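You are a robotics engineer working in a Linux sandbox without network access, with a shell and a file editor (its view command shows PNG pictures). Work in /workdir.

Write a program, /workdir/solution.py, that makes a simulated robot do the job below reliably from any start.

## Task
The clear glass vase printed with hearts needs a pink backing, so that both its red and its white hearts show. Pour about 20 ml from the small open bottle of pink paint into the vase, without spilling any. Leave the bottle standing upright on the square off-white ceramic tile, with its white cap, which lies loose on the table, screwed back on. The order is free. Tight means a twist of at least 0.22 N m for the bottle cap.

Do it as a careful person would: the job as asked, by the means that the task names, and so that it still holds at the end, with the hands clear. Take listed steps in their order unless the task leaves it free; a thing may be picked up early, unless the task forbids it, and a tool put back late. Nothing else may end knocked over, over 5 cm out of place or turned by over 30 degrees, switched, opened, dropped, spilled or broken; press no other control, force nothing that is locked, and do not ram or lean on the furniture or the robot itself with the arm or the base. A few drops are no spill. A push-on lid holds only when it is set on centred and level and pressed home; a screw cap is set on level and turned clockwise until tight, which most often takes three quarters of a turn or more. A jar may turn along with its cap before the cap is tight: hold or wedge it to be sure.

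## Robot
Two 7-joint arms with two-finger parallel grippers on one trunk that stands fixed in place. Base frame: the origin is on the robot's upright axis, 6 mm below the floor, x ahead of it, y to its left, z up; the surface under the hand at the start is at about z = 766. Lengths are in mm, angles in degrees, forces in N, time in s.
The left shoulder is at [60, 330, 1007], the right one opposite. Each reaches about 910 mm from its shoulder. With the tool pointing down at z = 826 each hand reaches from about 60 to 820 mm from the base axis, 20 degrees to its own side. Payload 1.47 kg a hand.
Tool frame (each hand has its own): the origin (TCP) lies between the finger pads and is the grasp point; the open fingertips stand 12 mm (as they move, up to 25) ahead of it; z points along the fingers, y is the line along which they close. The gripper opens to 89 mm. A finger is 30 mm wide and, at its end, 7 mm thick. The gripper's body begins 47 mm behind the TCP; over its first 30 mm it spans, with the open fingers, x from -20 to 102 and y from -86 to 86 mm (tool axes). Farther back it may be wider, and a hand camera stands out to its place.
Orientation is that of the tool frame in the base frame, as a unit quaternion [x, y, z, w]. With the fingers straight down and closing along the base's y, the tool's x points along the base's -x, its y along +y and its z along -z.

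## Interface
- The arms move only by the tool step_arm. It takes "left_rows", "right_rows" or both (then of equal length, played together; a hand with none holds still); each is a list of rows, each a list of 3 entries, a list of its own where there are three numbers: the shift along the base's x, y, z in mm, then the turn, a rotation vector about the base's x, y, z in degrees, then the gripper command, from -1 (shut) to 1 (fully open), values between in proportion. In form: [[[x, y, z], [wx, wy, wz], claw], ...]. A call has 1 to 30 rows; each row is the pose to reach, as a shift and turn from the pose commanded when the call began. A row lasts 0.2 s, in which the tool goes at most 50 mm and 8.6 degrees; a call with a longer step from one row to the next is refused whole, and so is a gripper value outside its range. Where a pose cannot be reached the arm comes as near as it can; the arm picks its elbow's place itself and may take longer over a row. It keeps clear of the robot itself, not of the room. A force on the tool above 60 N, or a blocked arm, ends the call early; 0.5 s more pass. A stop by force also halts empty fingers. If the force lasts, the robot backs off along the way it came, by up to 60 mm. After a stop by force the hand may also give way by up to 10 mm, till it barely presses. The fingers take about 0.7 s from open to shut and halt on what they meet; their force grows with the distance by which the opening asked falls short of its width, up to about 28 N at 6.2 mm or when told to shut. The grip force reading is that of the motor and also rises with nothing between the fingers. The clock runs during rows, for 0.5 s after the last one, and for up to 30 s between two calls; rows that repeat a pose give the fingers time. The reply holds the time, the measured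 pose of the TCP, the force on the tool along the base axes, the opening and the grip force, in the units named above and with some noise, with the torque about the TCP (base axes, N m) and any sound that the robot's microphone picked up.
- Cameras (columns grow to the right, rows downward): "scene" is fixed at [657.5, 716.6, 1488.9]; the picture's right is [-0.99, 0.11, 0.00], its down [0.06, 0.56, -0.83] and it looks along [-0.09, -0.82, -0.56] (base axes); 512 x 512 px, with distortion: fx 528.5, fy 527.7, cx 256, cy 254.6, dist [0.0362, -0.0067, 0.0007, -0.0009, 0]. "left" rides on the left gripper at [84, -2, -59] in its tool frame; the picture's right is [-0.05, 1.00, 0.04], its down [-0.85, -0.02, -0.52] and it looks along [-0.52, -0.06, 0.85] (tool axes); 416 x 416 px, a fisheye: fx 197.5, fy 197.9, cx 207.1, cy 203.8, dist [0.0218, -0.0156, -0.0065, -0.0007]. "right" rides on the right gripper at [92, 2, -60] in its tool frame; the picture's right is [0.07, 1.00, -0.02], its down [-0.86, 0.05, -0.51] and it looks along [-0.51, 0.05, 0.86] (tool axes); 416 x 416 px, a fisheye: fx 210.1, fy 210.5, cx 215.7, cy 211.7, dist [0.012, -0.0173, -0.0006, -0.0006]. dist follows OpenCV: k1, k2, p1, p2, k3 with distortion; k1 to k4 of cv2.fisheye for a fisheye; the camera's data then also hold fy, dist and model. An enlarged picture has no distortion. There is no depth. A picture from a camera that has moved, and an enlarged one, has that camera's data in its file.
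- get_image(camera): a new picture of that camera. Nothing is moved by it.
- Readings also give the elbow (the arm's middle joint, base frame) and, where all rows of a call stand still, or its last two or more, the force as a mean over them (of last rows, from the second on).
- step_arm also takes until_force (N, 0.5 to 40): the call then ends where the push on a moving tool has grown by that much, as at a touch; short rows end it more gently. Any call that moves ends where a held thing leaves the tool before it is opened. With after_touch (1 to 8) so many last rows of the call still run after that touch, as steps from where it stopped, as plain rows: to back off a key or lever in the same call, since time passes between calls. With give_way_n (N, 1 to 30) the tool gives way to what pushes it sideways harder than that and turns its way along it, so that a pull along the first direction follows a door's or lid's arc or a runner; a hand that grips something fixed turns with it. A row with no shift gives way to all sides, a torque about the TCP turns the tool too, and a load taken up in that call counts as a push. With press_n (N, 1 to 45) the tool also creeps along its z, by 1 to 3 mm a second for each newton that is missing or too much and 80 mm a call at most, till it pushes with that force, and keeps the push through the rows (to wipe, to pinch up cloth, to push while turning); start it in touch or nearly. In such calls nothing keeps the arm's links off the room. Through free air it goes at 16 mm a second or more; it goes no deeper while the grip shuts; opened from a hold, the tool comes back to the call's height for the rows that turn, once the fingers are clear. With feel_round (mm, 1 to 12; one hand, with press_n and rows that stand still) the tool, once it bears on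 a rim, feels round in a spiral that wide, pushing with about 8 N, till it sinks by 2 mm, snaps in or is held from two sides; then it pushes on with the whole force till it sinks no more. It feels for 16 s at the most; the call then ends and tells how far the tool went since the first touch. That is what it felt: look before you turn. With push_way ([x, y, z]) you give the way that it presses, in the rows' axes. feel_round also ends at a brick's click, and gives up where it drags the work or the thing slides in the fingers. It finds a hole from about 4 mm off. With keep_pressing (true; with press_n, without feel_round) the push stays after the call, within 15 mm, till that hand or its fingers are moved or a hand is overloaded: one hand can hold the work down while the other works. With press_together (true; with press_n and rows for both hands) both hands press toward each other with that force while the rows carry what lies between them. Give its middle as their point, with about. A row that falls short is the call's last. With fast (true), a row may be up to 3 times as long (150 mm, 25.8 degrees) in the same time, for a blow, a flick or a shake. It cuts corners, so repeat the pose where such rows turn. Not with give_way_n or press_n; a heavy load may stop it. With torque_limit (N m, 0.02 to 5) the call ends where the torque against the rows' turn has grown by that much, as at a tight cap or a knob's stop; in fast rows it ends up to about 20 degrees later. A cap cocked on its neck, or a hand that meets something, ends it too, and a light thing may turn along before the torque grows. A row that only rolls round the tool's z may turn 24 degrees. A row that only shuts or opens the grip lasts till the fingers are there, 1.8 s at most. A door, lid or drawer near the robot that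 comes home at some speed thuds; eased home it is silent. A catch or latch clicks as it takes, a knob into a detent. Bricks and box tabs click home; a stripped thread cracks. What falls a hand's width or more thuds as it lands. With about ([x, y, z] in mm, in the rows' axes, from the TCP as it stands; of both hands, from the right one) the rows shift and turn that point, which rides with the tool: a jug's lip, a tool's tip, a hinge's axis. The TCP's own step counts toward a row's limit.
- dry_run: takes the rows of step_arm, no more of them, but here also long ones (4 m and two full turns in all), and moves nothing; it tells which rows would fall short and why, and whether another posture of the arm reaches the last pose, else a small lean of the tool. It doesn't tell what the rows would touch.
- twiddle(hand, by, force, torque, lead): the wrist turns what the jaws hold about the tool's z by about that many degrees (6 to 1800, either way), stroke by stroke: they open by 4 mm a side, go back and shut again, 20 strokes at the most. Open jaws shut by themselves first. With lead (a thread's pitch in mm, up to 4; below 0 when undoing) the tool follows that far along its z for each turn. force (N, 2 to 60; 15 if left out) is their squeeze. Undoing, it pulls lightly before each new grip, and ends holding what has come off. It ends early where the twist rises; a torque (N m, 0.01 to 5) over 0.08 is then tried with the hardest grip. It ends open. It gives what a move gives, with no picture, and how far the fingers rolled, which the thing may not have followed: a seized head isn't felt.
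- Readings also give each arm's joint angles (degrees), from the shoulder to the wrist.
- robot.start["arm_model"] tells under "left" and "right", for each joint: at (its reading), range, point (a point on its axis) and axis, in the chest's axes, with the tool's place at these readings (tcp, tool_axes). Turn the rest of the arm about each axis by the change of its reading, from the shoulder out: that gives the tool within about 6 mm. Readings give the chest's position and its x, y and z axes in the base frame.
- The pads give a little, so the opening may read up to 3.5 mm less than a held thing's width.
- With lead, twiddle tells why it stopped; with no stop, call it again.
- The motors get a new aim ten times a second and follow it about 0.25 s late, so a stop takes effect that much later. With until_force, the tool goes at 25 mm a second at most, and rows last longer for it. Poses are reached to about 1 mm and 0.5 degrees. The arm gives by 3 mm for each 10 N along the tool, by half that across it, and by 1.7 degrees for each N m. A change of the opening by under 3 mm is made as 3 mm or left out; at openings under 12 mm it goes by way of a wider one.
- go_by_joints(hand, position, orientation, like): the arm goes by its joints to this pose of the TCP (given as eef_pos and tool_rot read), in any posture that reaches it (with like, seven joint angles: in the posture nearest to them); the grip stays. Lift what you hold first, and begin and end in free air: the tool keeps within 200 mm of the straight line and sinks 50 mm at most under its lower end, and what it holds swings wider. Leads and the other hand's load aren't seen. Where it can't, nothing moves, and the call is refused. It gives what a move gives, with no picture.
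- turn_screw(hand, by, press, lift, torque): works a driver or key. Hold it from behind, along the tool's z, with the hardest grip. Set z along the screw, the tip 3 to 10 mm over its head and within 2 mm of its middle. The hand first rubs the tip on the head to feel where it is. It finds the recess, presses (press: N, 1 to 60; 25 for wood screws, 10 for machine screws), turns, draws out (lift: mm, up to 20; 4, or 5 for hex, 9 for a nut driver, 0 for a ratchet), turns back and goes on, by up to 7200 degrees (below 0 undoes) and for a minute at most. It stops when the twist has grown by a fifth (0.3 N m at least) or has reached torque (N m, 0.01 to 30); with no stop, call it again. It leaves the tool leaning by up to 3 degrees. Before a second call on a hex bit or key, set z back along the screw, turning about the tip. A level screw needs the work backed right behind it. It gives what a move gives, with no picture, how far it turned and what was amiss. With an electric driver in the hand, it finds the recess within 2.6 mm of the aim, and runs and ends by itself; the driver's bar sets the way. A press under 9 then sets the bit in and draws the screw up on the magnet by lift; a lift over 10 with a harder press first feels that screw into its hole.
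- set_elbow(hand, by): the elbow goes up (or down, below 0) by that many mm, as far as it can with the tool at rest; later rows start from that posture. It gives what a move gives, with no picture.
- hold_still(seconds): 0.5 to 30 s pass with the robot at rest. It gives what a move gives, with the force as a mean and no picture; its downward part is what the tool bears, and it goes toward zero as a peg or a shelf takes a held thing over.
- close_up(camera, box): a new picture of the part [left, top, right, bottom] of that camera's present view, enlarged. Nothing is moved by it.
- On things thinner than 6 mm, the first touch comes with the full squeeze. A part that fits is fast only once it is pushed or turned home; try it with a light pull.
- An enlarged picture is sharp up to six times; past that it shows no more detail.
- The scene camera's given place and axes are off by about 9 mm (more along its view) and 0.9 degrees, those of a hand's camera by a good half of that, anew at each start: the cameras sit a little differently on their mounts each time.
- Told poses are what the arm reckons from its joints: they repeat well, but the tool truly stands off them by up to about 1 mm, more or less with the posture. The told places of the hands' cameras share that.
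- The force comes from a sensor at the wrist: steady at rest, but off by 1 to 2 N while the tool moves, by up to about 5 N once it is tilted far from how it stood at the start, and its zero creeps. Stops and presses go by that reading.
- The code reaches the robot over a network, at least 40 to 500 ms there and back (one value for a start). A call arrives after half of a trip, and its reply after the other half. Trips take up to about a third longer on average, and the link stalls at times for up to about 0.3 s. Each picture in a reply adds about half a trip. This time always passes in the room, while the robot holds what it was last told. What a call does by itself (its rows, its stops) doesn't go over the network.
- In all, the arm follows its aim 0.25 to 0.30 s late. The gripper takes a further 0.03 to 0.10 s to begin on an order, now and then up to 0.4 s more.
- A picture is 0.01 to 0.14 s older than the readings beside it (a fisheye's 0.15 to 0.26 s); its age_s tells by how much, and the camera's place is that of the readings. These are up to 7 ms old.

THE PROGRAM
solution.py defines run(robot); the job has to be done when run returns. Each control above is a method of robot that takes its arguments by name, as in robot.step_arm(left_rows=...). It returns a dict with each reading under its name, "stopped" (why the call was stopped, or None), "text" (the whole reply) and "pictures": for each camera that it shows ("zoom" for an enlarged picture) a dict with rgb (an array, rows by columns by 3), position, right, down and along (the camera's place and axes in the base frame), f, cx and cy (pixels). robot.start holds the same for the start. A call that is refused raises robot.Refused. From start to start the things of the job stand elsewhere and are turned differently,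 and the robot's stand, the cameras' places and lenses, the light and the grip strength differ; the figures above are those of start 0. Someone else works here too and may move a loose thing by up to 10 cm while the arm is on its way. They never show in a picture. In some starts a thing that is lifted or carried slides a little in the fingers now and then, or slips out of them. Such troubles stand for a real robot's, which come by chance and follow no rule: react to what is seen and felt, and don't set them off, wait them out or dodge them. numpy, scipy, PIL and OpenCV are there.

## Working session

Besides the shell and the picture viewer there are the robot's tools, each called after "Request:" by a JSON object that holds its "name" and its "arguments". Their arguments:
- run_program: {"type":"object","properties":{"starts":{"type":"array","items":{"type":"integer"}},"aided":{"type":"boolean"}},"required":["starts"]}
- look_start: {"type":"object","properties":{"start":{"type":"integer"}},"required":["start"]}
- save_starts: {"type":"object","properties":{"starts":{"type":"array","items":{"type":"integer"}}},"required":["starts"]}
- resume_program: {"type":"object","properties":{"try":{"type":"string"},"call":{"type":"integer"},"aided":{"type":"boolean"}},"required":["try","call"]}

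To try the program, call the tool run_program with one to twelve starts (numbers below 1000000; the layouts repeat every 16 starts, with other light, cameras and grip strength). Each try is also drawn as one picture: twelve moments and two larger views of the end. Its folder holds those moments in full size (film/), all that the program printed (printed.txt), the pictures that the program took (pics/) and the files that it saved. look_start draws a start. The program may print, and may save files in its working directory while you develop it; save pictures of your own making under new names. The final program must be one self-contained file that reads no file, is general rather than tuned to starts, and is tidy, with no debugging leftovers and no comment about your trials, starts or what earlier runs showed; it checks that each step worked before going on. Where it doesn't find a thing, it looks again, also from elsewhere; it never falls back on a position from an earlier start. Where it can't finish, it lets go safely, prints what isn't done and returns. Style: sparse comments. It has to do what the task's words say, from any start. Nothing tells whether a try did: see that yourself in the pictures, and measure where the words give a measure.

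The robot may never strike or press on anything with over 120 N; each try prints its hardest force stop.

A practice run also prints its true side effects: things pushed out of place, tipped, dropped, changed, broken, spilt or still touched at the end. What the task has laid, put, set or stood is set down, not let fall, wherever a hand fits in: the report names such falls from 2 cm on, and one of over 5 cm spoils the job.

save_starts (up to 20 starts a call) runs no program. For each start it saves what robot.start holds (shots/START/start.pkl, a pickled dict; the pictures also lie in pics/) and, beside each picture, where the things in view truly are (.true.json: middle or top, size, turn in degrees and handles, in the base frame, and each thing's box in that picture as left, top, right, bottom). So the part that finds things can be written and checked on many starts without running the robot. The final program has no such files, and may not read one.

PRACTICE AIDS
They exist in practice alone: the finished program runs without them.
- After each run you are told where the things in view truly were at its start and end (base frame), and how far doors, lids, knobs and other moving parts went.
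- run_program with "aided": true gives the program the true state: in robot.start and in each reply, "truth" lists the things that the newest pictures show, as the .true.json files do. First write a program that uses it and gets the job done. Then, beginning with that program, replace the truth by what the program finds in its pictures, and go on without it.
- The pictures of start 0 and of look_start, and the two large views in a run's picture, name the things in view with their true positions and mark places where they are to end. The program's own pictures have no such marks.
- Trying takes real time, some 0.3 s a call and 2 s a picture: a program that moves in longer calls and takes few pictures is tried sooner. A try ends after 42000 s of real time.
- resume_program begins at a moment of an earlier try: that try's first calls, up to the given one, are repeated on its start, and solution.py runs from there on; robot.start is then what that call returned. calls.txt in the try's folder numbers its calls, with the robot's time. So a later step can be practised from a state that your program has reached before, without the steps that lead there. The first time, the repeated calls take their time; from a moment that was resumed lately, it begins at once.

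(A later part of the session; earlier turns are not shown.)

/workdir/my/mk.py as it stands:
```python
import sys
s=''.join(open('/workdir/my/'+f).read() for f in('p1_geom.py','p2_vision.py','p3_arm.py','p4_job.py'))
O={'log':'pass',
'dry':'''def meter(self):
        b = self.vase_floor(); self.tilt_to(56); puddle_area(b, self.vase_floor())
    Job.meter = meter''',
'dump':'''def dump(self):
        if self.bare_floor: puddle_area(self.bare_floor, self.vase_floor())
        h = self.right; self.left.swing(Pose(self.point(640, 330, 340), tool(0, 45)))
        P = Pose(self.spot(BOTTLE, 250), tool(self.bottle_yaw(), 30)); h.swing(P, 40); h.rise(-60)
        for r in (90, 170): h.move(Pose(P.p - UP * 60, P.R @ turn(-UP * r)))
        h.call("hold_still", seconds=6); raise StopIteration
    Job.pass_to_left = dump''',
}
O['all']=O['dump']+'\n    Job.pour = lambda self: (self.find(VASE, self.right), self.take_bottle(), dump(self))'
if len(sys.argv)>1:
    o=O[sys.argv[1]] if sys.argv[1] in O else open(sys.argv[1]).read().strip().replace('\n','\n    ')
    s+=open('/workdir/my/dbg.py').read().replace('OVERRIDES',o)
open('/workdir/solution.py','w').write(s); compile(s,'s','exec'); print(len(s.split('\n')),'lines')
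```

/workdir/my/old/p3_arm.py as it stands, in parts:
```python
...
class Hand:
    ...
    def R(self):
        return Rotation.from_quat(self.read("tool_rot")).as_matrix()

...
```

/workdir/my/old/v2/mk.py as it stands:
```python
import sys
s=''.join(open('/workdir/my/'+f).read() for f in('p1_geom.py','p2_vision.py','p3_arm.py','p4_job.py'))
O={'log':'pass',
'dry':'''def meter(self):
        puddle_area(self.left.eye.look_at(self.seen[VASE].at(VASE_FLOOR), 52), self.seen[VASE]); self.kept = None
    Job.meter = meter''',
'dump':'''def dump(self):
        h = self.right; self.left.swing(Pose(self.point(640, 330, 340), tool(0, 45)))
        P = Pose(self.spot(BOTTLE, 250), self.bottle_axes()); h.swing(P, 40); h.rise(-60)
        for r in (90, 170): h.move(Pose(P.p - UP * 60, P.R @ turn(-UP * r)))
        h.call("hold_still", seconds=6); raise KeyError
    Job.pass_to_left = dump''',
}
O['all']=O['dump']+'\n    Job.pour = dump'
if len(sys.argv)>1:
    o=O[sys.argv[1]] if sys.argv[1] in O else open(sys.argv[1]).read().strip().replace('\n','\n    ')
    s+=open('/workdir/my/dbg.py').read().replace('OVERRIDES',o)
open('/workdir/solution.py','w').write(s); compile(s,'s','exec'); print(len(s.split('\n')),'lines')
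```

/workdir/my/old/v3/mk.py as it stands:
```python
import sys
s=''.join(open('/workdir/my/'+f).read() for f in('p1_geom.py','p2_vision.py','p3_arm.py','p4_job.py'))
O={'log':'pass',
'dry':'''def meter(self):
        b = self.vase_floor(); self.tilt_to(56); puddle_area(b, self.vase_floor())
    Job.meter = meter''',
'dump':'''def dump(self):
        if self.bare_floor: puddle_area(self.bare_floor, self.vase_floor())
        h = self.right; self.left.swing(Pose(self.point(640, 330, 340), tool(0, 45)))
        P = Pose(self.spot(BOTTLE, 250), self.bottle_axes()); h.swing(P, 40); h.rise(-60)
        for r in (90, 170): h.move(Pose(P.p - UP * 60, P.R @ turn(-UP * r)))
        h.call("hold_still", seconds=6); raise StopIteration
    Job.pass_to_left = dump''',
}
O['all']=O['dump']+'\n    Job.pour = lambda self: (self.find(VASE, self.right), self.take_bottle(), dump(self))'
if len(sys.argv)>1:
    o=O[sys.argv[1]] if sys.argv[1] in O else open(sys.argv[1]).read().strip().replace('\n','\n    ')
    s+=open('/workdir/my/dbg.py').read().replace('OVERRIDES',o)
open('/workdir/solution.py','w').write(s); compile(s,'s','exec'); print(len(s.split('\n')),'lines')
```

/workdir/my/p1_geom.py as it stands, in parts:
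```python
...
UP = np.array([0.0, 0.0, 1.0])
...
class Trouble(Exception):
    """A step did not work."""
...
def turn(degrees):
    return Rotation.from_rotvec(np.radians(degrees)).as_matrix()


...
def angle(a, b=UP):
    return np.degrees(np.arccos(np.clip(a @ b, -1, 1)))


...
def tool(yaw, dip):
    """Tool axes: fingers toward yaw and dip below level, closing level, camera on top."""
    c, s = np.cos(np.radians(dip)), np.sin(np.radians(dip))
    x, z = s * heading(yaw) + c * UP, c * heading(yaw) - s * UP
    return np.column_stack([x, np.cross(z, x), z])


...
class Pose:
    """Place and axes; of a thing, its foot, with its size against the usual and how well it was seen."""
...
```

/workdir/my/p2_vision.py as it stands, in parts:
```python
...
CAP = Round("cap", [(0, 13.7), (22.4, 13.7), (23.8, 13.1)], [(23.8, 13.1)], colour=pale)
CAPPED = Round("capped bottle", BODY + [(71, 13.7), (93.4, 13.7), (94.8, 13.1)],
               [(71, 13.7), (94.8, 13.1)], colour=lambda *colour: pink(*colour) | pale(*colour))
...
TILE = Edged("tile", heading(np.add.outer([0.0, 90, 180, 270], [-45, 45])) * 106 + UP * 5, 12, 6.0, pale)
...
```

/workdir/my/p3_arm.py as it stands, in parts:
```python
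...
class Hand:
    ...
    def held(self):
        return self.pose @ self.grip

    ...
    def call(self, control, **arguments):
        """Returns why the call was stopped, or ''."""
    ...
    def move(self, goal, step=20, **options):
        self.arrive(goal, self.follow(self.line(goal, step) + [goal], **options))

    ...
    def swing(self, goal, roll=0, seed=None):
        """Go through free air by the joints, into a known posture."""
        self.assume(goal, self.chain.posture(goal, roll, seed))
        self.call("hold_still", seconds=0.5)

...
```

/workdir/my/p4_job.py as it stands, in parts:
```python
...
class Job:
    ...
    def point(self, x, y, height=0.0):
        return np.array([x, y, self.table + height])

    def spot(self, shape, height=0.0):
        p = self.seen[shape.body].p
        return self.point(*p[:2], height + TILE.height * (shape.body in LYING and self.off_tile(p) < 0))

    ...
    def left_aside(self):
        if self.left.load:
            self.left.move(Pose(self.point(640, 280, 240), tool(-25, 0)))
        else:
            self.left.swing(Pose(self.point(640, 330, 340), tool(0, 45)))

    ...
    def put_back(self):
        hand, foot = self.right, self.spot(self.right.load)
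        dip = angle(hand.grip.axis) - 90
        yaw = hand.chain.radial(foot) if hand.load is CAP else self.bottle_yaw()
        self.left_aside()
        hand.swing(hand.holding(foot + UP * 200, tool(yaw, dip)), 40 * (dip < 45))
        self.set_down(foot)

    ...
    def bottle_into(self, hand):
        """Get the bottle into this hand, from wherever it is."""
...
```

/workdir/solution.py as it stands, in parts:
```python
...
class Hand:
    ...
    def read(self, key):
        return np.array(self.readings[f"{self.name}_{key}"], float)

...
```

Request:
{"name": "run_program", "arguments": {"starts": [96,97,102,108], "aided": true}}

```text
start 96: the program ran to its end; ended at 172 s after 115 calls; force stops 0; side effects: paint pink tipped; spilled 15 ml or g; spilled 15 ml, and the words allow no drop; paint pink is still touched; something was spilt; picture: runs/028_start96/film.png
truly, at the start (base frame, mm): paint bottle middle [648.0, -239.0, 807.0], turned 173.0 degrees; heart print vase middle [894.0, -250.0, 839.0], turned 59.0 degrees; ceramic tile middle [570.0, 128.0, 769.0], turned 149.0 degrees; string art plaque middle [602.0, -389.0, 922.0], turned 171.0 degrees; bottle cap middle [494.0, -164.0, 778.0], turned -151.0 degrees
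truly, at the end (base frame, mm): paint bottle middle [658.0, -242.0, 960.0], turned -167.0 degrees; heart print vase middle [894.0, -250.0, 839.0], turned 59.0 degrees; ceramic tile middle [570.0, 128.0, 769.0], turned 149.0 degrees; string art plaque middle [602.0, -389.0, 922.0], turned 171.0 degrees; butterfly box flap middle [629.0, -346.0, 822.0], turned to -0.0 degrees (shut 0.0, open 95.0); paint brush middle [694.0, -308.0, 770.0], turned -3.0 degrees; butterfly box lid middle [626.0, -420.0, 851.0], turned to -0.0 degrees (shut 0.0, open 115.0); bottle cap middle [494.0, -164.0, 778.0], turned -151.0 degrees; butterfly box middle [626.0, -418.0, 808.0], turned 178.0 degrees; round bead case middle [814.0, -459.0, 907.0], turned -92.0 degrees; bead case lid middle [813.0, -484.0, 927.0], turned to -0.0 degrees (shut 0.0, open 130.0); teaspoon middle [646.0, 260.0, 773.0], turned -11.0 degrees; white paper sheet middle [696.0, 402.0, 766.0], its own corners [[553.0, 506.0, 766.0], [559.0, 290.0, 766.0], [838.0, 297.0, 766.0], [832.0, 513.0, 766.0]], 100% lying open; rose print box flap middle [957.0, -363.0, 838.0], turned to 0.0 degrees (shut 0.0, open 95.0); wild flower box lid middle [927.0, -460.0, 945.0], turned 178.0 degrees; wild flower box middle [927.0, -460.0, 916.0], turned 178.0 degrees
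truly, parts that move: butterfly box flap turns from 0 (shut) to 95 (open) degrees: -0 at the start, -0 to -0 on the way, -0 at the end; butterfly box lid turns from 0 (shut) to 115 (open) degrees: -0 at the start, -0 to -0 on the way, -0 at the end; bead case lid turns from 0 (shut) to 130 (open) degrees: -0 at the start, -0 to -0 on the way, -0 at the end; rose print box flap turns from 0 (shut) to 95 (open) degrees: 0 at the start, 0 to 0 on the way, 0 at the end; rose print box lid turns from 0 (shut) to 115 (open) degrees: -0 at the start, -0 to -0 on the way, -0 at the end
 82 110.1 puddle 11.7 kept 28.0 tilt 83.4 []
 87 117.1 puddle 24.1 kept 24.0 tilt 85.4 [33.]
 92 124.1 puddle 31.9 kept 20.0 tilt 87.9 [33.  34.4]
 97 131.1 puddle 39.2 kept 16.0 tilt 90.2 [33.  34.4 33.7]
102 138.1 puddle 44.1 kept 13.4 tilt 92.7 [33.  34.4 33.7 32.9]
107 148.8 puddle 45.3 kept 13.4 tilt 0.3 [33.  34.4 33.7 32.9 32.3]
real 851 clock 171.8 calls 115

start 97: the program ran to its end; ended at 172 s after 115 calls; force stops 0; side effects: paint pink tipped; spilled 13 ml or g; spilled 13 ml, and the words allow no drop; paint pink is still touched; something was spilt; picture: runs/028_start97/film.png
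truly, at the start (base frame, mm): paint bottle middle [720.0, -83.0, 797.0], turned 165.0 degrees; heart print vase middle [816.0, -154.0, 829.0], turned 35.0 degrees; ceramic tile middle [542.0, -43.0, 759.0], turned 108.0 degrees; bottle cap middle [443.0, -193.0, 768.0], turned -114.0 degrees; string art plaque middle [589.0, -412.0, 919.0], turned 171.0 degrees
truly, at the end (base frame, mm): paint bottle middle [732.0, -84.0, 952.0], turned -120.0 degrees; heart print vase middle [816.0, -154.0, 829.0], turned 35.0 degrees; ceramic tile middle [542.0, -43.0, 759.0], turned 108.0 degrees; gem bowl middle [757.0, 138.0, 795.0], turned -136.0 degrees; LED tea light middle [885.0, 86.0, 773.0], turned -69.0 degrees; paint brush middle [646.0, -337.0, 760.0], turned -11.0 degrees; butterfly box flap middle [616.0, -369.0, 812.0], turned to -0.0 degrees (shut 0.0, open 95.0); white paper sheet middle [658.0, 377.0, 756.0], its own corners [[517.0, 483.0, 756.0], [519.0, 267.0, 756.0], [798.0, 270.0, 756.0], [796.0, 486.0, 756.0]], 100% lying open; bottle cap middle [443.0, -193.0, 768.0], turned -114.0 degrees; teaspoon middle [637.0, 237.0, 763.0], turned 0.0 degrees; nozzle cap middle [941.0, -342.0, 866.0], turned -159.0 degrees; LED tea light middle [878.0, 178.0, 773.0], turned -76.0 degrees; string art plaque middle [589.0, -412.0, 919.0], turned 171.0 degrees; glue bottle middle [941.0, -342.0, 807.0], turned -159.0 degrees; jar lid middle [988.0, 153.0, 823.0], turned -152.0 degrees; rose print box flap middle [906.0, -393.0, 829.0], turned to 0.0 degrees (shut 0.0, open 95.0)
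truly, parts that move: butterfly box flap turns from 0 (shut) to 95 (open) degrees: -0 at the start, -0 to -0 on the way, -0 at the end; butterfly box lid turns from 0 (shut) to 115 (open) degrees: -0 at the start, -0 to -0 on the way, -0 at the end; rose print box flap turns from 0 (shut) to 95 (open) degrees: 0 at the start, 0 to 0 on the way, 0 at the end; bead case lid turns from 0 (shut) to 130 (open) degrees: -0 at the start, -0 to -0 on the way, -0 at the end; rose print box lid turns from 0 (shut) to 115 (open) degrees: -0 at the start, -0 to -0 on the way, -0 at the end
 86 116.0 puddle 19.2 kept 24.0 tilt 85.4 []
 91 122.9 puddle 32.9 kept 20.0 tilt 88.0 [32.3]
 96 129.9 puddle 38.6 kept 16.0 tilt 89.8 [32.3 34.1]
101 137.2 puddle 44.5 kept 12.6 tilt 93.5 [32.3 34.1 32.6]
107 149.9 puddle 47.4 kept 12.6 tilt 0.3 [32.3 34.1 32.6 31.7]
real 778 clock 171.9 calls 115

start 102: the program ran to its end; ended at 194 s after 116 calls; force stops 0; side effects: paint pink tipped; spilled 15 ml or g; spilled 15 ml, and the words allow no drop; paint pink is still touched; something was spilt; picture: runs/028_start102/film.png
truly, at the start (base frame, mm): paint bottle middle [665.0, -43.0, 809.0], turned -142.0 degrees; heart print vase middle [812.0, 54.0, 840.0], turned -101.0 degrees; ceramic tile middle [536.0, -11.0, 770.0], turned 176.0 degrees
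truly, at the end (base frame, mm): paint bottle middle [675.0, -42.0, 959.0], turned 154.0 degrees; heart print vase middle [812.0, 54.0, 840.0], turned -101.0 degrees; ceramic tile middle [536.0, -11.0, 770.0], turned 176.0 degrees; bottle cap middle [500.0, -146.0, 779.0], turned -109.0 degrees; butterfly box flap middle [691.0, -323.0, 823.0], turned to -0.0 degrees (shut 0.0, open 95.0); paint brush middle [715.0, -289.0, 771.0], turned -6.0 degrees; string art plaque middle [655.0, -358.0, 930.0], turned 158.0 degrees; gem bowl middle [798.0, 221.0, 807.0], turned -71.0 degrees; teaspoon middle [644.0, 288.0, 774.0], turned 0.0 degrees; white paper sheet middle [665.0, 423.0, 768.0], its own corners [[516.0, 517.0, 768.0], [537.0, 302.0, 768.0], [815.0, 329.0, 768.0], [794.0, 544.0, 768.0]], 100% lying open; LED tea light middle [900.0, 157.0, 785.0], turned -86.0 degrees; butterfly box lid middle [672.0, -395.0, 853.0], turned to -0.0 degrees (shut 0.0, open 115.0); butterfly box middle [672.0, -393.0, 809.0], turned 165.0 degrees; LED tea light middle [920.0, 230.0, 785.0], turned -112.0 degrees; paint dish middle [898.0, 334.0, 781.0], turned -94.0 degrees; round bead case middle [843.0, -428.0, 909.0], turned -87.0 degrees
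truly, parts that move: butterfly box flap turns from 0 (shut) to 95 (open) degrees: -0 at the start, -0 to -0 on the way, -0 at the end; easel strut turns from 0 (shut) to 45 (open) degrees: 45.2 at the start, 45.2 to 45.2 on the way, 45.2 at the end; butterfly box lid turns from 0 (shut) to 115 (open) degrees: -0 at the start, -0 to -0 on the way, -0 at the end; bead case lid turns from 0 (shut) to 130 (open) degrees: -0 at the start, -0 to -0 on the way, -0 at the end
 74 115.2 puddle 3.6 kept 36.0 tilt 78.6 []
 79 122.8 puddle 4.0 kept 32.0 tilt 80.8 []
 84 130.4 puddle 3.9 kept 28.0 tilt 83.4 []
 88 136.1 puddle 23.2 kept 24.0 tilt 85.5 []
 92 141.7 puddle 33.4 kept 20.0 tilt 87.9 [34.]
 97 149.5 puddle 40.8 kept 16.0 tilt 90.4 [34.  34.4]
102 157.2 puddle 40.8 kept 14.0 tilt 92.2 [34.  34.4 33.5]
108 170.7 puddle 40.3 kept 14.0 tilt 0.3 [34.  34.4 33.5 31.5]
real 798 clock 194.3 calls 116

start 108: the program ran to its end; ended at 259 s after 175 calls; force stops 0; side effects: paint pink tipped; spilled 11 ml or g; spilled 11 ml, and the words allow no drop; paint pink is still touched; something was spilt; picture: runs/028_start108/film.png
truly, at the start (base frame, mm): paint bottle middle [537.0, 11.0, 797.0], turned -72.0 degrees; heart print vase middle [894.0, 32.0, 828.0], turned 10.0 degrees; ceramic tile middle [688.0, -26.0, 758.0], turned -126.0 degrees; bottle cap middle [472.0, -157.0, 767.0], turned -67.0 degrees; string art plaque middle [604.0, -384.0, 917.0], turned 167.0 degrees
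truly, at the end (base frame, mm): paint bottle middle [549.0, 17.0, 942.0], turned 116.0 degrees; heart print vase middle [894.0, 32.0, 828.0], turned 10.0 degrees; ceramic tile middle [688.0, -26.0, 758.0], turned -126.0 degrees; bottle cap middle [472.0, -157.0, 767.0], turned -67.0 degrees; gem bowl middle [766.0, 158.0, 794.0], turned -144.0 degrees; teaspoon middle [670.0, 251.0, 762.0], turned 0.0 degrees; white paper sheet middle [690.0, 391.0, 755.0], its own corners [[548.0, 496.0, 755.0], [553.0, 280.0, 755.0], [832.0, 286.0, 755.0], [827.0, 502.0, 755.0]], 100% lying open; butterfly box flap middle [634.0, -344.0, 811.0], turned to -0.0 degrees (shut 0.0, open 95.0); sponge middle [681.0, 560.0, 771.0]; string art plaque middle [604.0, -384.0, 917.0], turned 167.0 degrees; paint brush middle [684.0, -318.0, 759.0], turned -5.0 degrees; paint dish middle [909.0, 298.0, 769.0], turned -130.0 degrees; large wooden heart middle [892.0, 437.0, 758.0], turned -81.0 degrees; LED tea light middle [908.0, 197.0, 773.0], turned -51.0 degrees
truly, parts that move: butterfly box flap turns from 0 (shut) to 95 (open) degrees: -0 at the start, -0 to -0 on the way, -0 at the end; butterfly box lid turns from 0 (shut) to 115 (open) degrees: -0 at the start, -0 to -0 on the way, -0 at the end; bead case lid turns from 0 (shut) to 130 (open) degrees: -0 at the start, -0 to -0 on the way, -0 at the end
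 59  76.3 SLID right paint bottle [-24.1   0.   14. ] 0.4
Trouble: the paint bottle slid in the fingers.
136 186.4 puddle 5.8 kept 28.0 tilt 83.3 []
141 193.5 puddle 17.4 kept 24.0 tilt 85.5 [30.5]
146 201.2 puddle 25.4 kept 20.0 tilt 87.7 [30.5 31.5]
151 208.9 puddle 31.9 kept 16.0 tilt 90.2 [30.5 31.5 30.9]
156 216.0 puddle 38.0 kept 12.0 tilt 93.5 [30.5 31.5 30.9 29.7]
161 222.9 puddle 43.1 kept 10.5 tilt 95.7 [30.5 31.5 30.9 29.7 28.3]
167 235.6 puddle 45.5 kept 10.5 tilt 15.7 [30.5 31.5 30.9 29.7 28.3 29. ]
real 1000 clock 258.6 calls 175
```

```bash
cd /workdir/my && cat > x4.py <<'E'
Job.pour = lambda self: None
_pick, _sot = Job.pick, Job.stand_on_tile
drops = {'cap': 1, 'bottle': 1}
def pick(self, shape, R, offset, roll=0):
    _pick(self, shape, R, offset, roll); h = self.right
    if shape is CAP and abs(R[2, 2]) > 0.99 and drops['cap']:
        drops['cap'] -= 1
        self.seen[CAP] = Pose(self.spot(TILE)); self.put_back(); raise Trouble('test: cap put on the tile')
Job.pick = pick
def sot(self):
    if drops['bottle'] and self.bottle is CAPPED:
        drops['bottle'] -= 1; self.bottle_into(self.right); h = self.right
        self.left_aside(); P = Pose(self.point(700, -120, 300), tool(18, 0)); h.swing(P, 0)
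        for r in (80, 160): h.move(Pose(P.p, P.R @ turn(-UP * r)))
        print('tilt', angle(h.held.axis))
        for _ in range(3): h.call('hold_still', seconds=30)
        for r in (80, 0): h.move(Pose(P.p, P.R @ turn(-UP * r)))
    _sot(self)
Job.stand_on_tile = sot
E
python mk.py x4.py
```

```text
1185 lines
```

Request:
{"name": "run_program", "arguments": {"starts": [6,1,11], "aided": true}}

```text
start 6: the program ran to its end; ended at 447 s after 216 calls; force stops 0; side effects: none; picture: runs/029_start6/film.png
truly, at the start (base frame, mm): paint bottle middle [665.0, -43.0, 809.0], turned -142.0 degrees; heart print vase middle [812.0, 54.0, 840.0], turned -101.0 degrees; ceramic tile middle [536.0, -11.0, 770.0], turned 176.0 degrees; bottle cap middle [500.0, -146.0, 779.0], turned -109.0 degrees; string art plaque middle [655.0, -358.0, 930.0], turned 158.0 degrees
truly, at the end (base frame, mm): paint bottle middle [536.0, -8.0, 815.0], turned -147.0 degrees; heart print vase middle [812.0, 54.0, 840.0], turned -101.0 degrees; ceramic tile middle [536.0, -11.0, 770.0], turned 176.0 degrees; bottle cap middle [536.0, -8.0, 857.0], turned 152.0 degrees; teaspoon middle [644.0, 288.0, 774.0], turned 0.0 degrees; white paper sheet middle [665.0, 423.0, 768.0], its own corners [[516.0, 517.0, 768.0], [537.0, 302.0, 768.0], [815.0, 329.0, 768.0], [794.0, 544.0, 768.0]], 100% lying open; gem bowl middle [798.0, 221.0, 807.0], turned -71.0 degrees; white paper strip middle [366.0, 525.0, 768.0], its own corners [[307.0, 664.0, 768.0], [300.0, 389.0, 768.0], [425.0, 386.0, 768.0], [432.0, 661.0, 768.0]], 100% lying open; string art plaque middle [655.0, -358.0, 930.0], turned 158.0 degrees; butterfly box flap middle [691.0, -323.0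, 823.0], turned to -0.0 degrees (shut 0.0, open 95.0); sponge middle [611.0, 616.0, 784.0]; paint dish middle [898.0, 334.0, 781.0], turned -94.0 degrees; paint brush middle [715.0, -289.0, 771.0], turned -6.0 degrees; LED tea light middle [900.0, 157.0, 785.0], turned -86.0 degrees; LED tea light middle [920.0, 230.0, 785.0], turned -112.0 degrees; butterfly box lid middle [672.0, -395.0, 853.0], turned to -0.0 degrees (shut 0.0, open 115.0)
truly, parts that move: butterfly box flap turns from 0 (shut) to 95 (open) degrees: -0 at the start, -0 to -0 on the way, -0 at the end; butterfly box lid turns from 0 (shut) to 115 (open) degrees: -0 at the start, -0 to -0 on the way, -0 at the end; bead case lid turns from 0 (shut) to 130 (open) degrees: -0 at the start, -0 to -0 on the way, -0 at the end; rose print box flap turns from 0 (shut) to 95 (open) degrees: 0 at the start, 0 to 0 on the way, 0 at the end
 47  58.6 SLID right paint bottle [-22.4   0.   13.1] 0.1
Trouble: the paint bottle slid in the fingers.
Trouble: test: cap put on the tile.
163 234.0 FEEL [-2.7, 3.8, -8.1]
164 280.1 twiddle {'fingers rolled': 448.0} [574.8, -54.7, 1061.2]
168 282.7 SLID left capped bottle [-0.   0.  -6.6] 0.9
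181 310.7 POSTURE [-35.7, 67.7, 84.6, 119.2, 9.8, -63.0, -73.1] [ 18.6  27.4  -0.3 121.    0.4 -58.5  -0.1]
tilt 113.15431098962125
196 425.4 SLID right capped bottle [-6.   0.  -0.7] 5.0
Done.
real 588 clock 446.8 calls 216

start 1: the program ran to its end; ended at 403 s after 182 calls; force stops 0; side effects: none; picture: runs/029_start1/film.png
truly, at the start (base frame, mm): paint bottle middle [720.0, -84.0, 797.0], turned 165.0 degrees; heart print vase middle [816.0, -155.0, 829.0], turned 35.0 degrees; ceramic tile middle [542.0, -43.0, 759.0], turned 108.0 degrees; bottle cap middle [443.0, -193.0, 768.0], turned -114.0 degrees; string art plaque middle [589.0, -412.0, 919.0], turned 171.0 degrees
truly, at the end (base frame, mm): paint bottle middle [544.0, -44.0, 803.0], turned 176.0 degrees; heart print vase middle [872.0, -153.0, 829.0], turned 35.0 degrees; ceramic tile middle [542.0, -43.0, 759.0], turned 108.0 degrees; bottle cap middle [544.0, -44.0, 845.0], turned 158.0 degrees; teaspoon middle [637.0, 237.0, 763.0], turned 0.0 degrees; white paper sheet middle [658.0, 376.0, 756.0], its own corners [[517.0, 483.0, 756.0], [519.0, 267.0, 756.0], [798.0, 270.0, 756.0], [796.0, 486.0, 756.0]], 100% lying open; gem bowl middle [757.0, 137.0, 795.0], turned -136.0 degrees; sponge middle [600.0, 554.0, 772.0]; white paper strip middle [368.0, 504.0, 756.0], its own corners [[321.0, 647.0, 756.0], [290.0, 374.0, 756.0], [415.0, 360.0, 756.0], [446.0, 633.0, 756.0]], 100% lying open; string art plaque middle [589.0, -412.0, 919.0], turned 171.0 degrees; butterfly box flap middle [615.0, -370.0, 812.0], turned to -0.0 degrees (shut 0.0, open 95.0); paint dish middle [867.0, 263.0, 769.0], turned -141.0 degrees; paint brush middle [646.0, -337.0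, 760.0], turned -11.0 degrees; LED tea light middle [878.0, 178.0, 773.0], turned -76.0 degrees; LED tea light middle [885.0, 86.0, 773.0], turned -69.0 degrees; flat back gem middle [802.0, 519.0, 763.0], turned -49.0 degrees
truly, parts that move: butterfly box flap turns from 0 (shut) to 95 (open) degrees: -0 at the start, -0 to -0 on the way, -0 at the end; butterfly box lid turns from 0 (shut) to 115 (open) degrees: -0 at the start, -0 to -0 on the way, -0 at the end; rose print box flap turns from 0 (shut) to 95 (open) degrees: 0 at the start, 0 to 0 on the way, 0 at the end
Trouble: test: cap put on the tile.
131 193.2 FEEL [1.3, -2.0, -7.3]
132 236.7 twiddle {'fingers rolled': 449.0} [576.0, -60.5, 1050.8]
148 266.3 POSTURE [-35.1, 67.5, 82.1, 119.4, 7.6, -63.7, -70.7] [ 18.5  28.9  -0.2 121.    0.3 -59.9  -0.1]
tilt 113.39707268595905
Done.
real 529 clock 402.7 calls 182

start 11: the program ran to its end; ended at 394 s after 182 calls; force stops 0; side effects: none; picture: runs/029_start11/film.png
truly, at the start (base frame, mm): paint bottle middle [678.0, -253.0, 807.0], turned 60.0 degrees; heart print vase middle [728.0, 27.0, 838.0], turned 60.0 degrees; ceramic tile middle [695.0, -119.0, 768.0], turned -87.0 degrees
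truly, at the end (base frame, mm): paint bottle middle [693.0, -121.0, 813.0], turned 72.0 degrees; heart print vase middle [728.0, 27.0, 838.0], turned 60.0 degrees; ceramic tile middle [695.0, -119.0, 768.0], turned -87.0 degrees; bottle cap middle [693.0, -121.0, 854.0], turned -156.0 degrees; teaspoon middle [654.0, 238.0, 772.0], turned 24.0 degrees; gem bowl middle [774.0, 159.0, 804.0], turned -122.0 degrees; paint brush middle [707.0, -304.0, 769.0], turned 9.0 degrees; string art plaque middle [632.0, -403.0, 921.0], turned -179.0 degrees; butterfly box flap middle [651.0, -356.0, 821.0], turned to -0.0 degrees (shut 0.0, open 95.0); butterfly box lid middle [661.0, -429.0, 851.0], turned to -0.0 degrees (shut 0.0, open 115.0); round bead case middle [824.0, -457.0, 905.0], turned -90.0 degrees; white paper sheet middle [681.0, 401.0, 765.0], its own corners [[535.0, 501.0, 765.0], [547.0, 285.0, 765.0], [826.0, 300.0, 765.0], [814.0, 516.0, 765.0]], 100% lying open; nozzle cap middle [1002.0, -299.0, 875.0], turned -126.0 degrees; butterfly box middle [661.0, -428.0, 807.0], turned -172.0 degrees; bead case lid middle [824.0, -480.0, 923.0], turned to -0.0 degrees (shut 0.0, open 130.0); rose print box flap middle [964.0, -357.0, 838.0], turned to 0.0 degrees (shut 0.0, open 95.0)
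truly, parts that move: butterfly box flap turns from 0 (shut) to 95 (open) degrees: -0 at the start, -0 to -0 on the way, -0 at the end; butterfly box lid turns from 0 (shut) to 115 (open) degrees: -0 at the start, -0 to -0 on the way, -0 at the end; bead case lid turns from 0 (shut) to 130 (open) degrees: -0 at the start, -0 to -0 on the way, -0 at the end; rose print box flap turns from 0 (shut) to 95 (open) degrees: 0 at the start, 0 to 0 on the way, 0 at the end; rose print box lid turns from 0 (shut) to 115 (open) degrees: -0 at the start, -0 to -0 on the way, -0 at the end
Trouble: test: cap put on the tile.
131 186.7 FEEL [0.0, -2.2, -7.6]
132 229.9 twiddle {'fingers rolled': 451.0} [574.2, -60.9, 1059.1]
148 258.6 POSTURE [-35.7, 67.9, 84.4, 119.3, 9.3, -63.3, -72.8] [ 18.5  27.7  -0.3 121.1   0.3 -58.7  -0.1]
tilt 113.41625570080903
Done.
real 507 clock 393.5 calls 182
```

```bash
cd /workdir/my && python mk.py && python - <<'E'
import ast,re,collections
s=open('/workdir/solution.py').read(); t=ast.parse(s)
words=collections.Counter(re.findall(r'[A-Za-z_]\w*',s))
names=set()
for n in ast.walk(t):
    if isinstance(n,(ast.FunctionDef,ast.ClassDef)): names.add(n.name)
    elif isinstance(n,ast.Name) and isinstance(n.ctx,ast.Store): names.add(n.id)
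    elif isinstance(n,ast.Attribute) and isinstance(n.ctx,ast.Store): names.add(n.attr)
    elif isinstance(n,ast.alias): names.add(n.asname or n.name)
print('once:',[n for n in names if words[n]<2])
for f in ast.walk(t):
    if isinstance(f,ast.FunctionDef):
        loads={n.id for n in ast.walk(f) if isinstance(n,ast.Name) and isinstance(n.ctx,ast.Load)}
        st={n.id for n in ast.walk(f) if isinstance(n,ast.Name) and isinstance(n.ctx,ast.Store)}|{a.arg for a in f.args.args}
        u=st-loads-{'_','self'}
        if u: print(f.name,u)
print(max(map(len,s.split('\n'))), re.findall(r'open\(|pickle|truth|print\(.*',s))
print([l.strip() for l in s.split('\n') if '#' in l and '-----' not in l])
E
```

```text
1105 lines
once: ['__matmul__']
pink {'light'}
outline {'eye'}
119 ['print(f"The {shape.body.name} has fallen over.")', 'print(f"Trouble: {trouble}.")', 'print("Not done: " + "; ".join(undone) + "." if undone else "Done.")']
['AMOUNT = 20.0          # ml', 'PUDDLE_DEPTH = 0.43    # cm, while the paint spreads freely', 'LIP_DEPTH = 5.0        # mm that the paint stands over the lip as it stops running']
```

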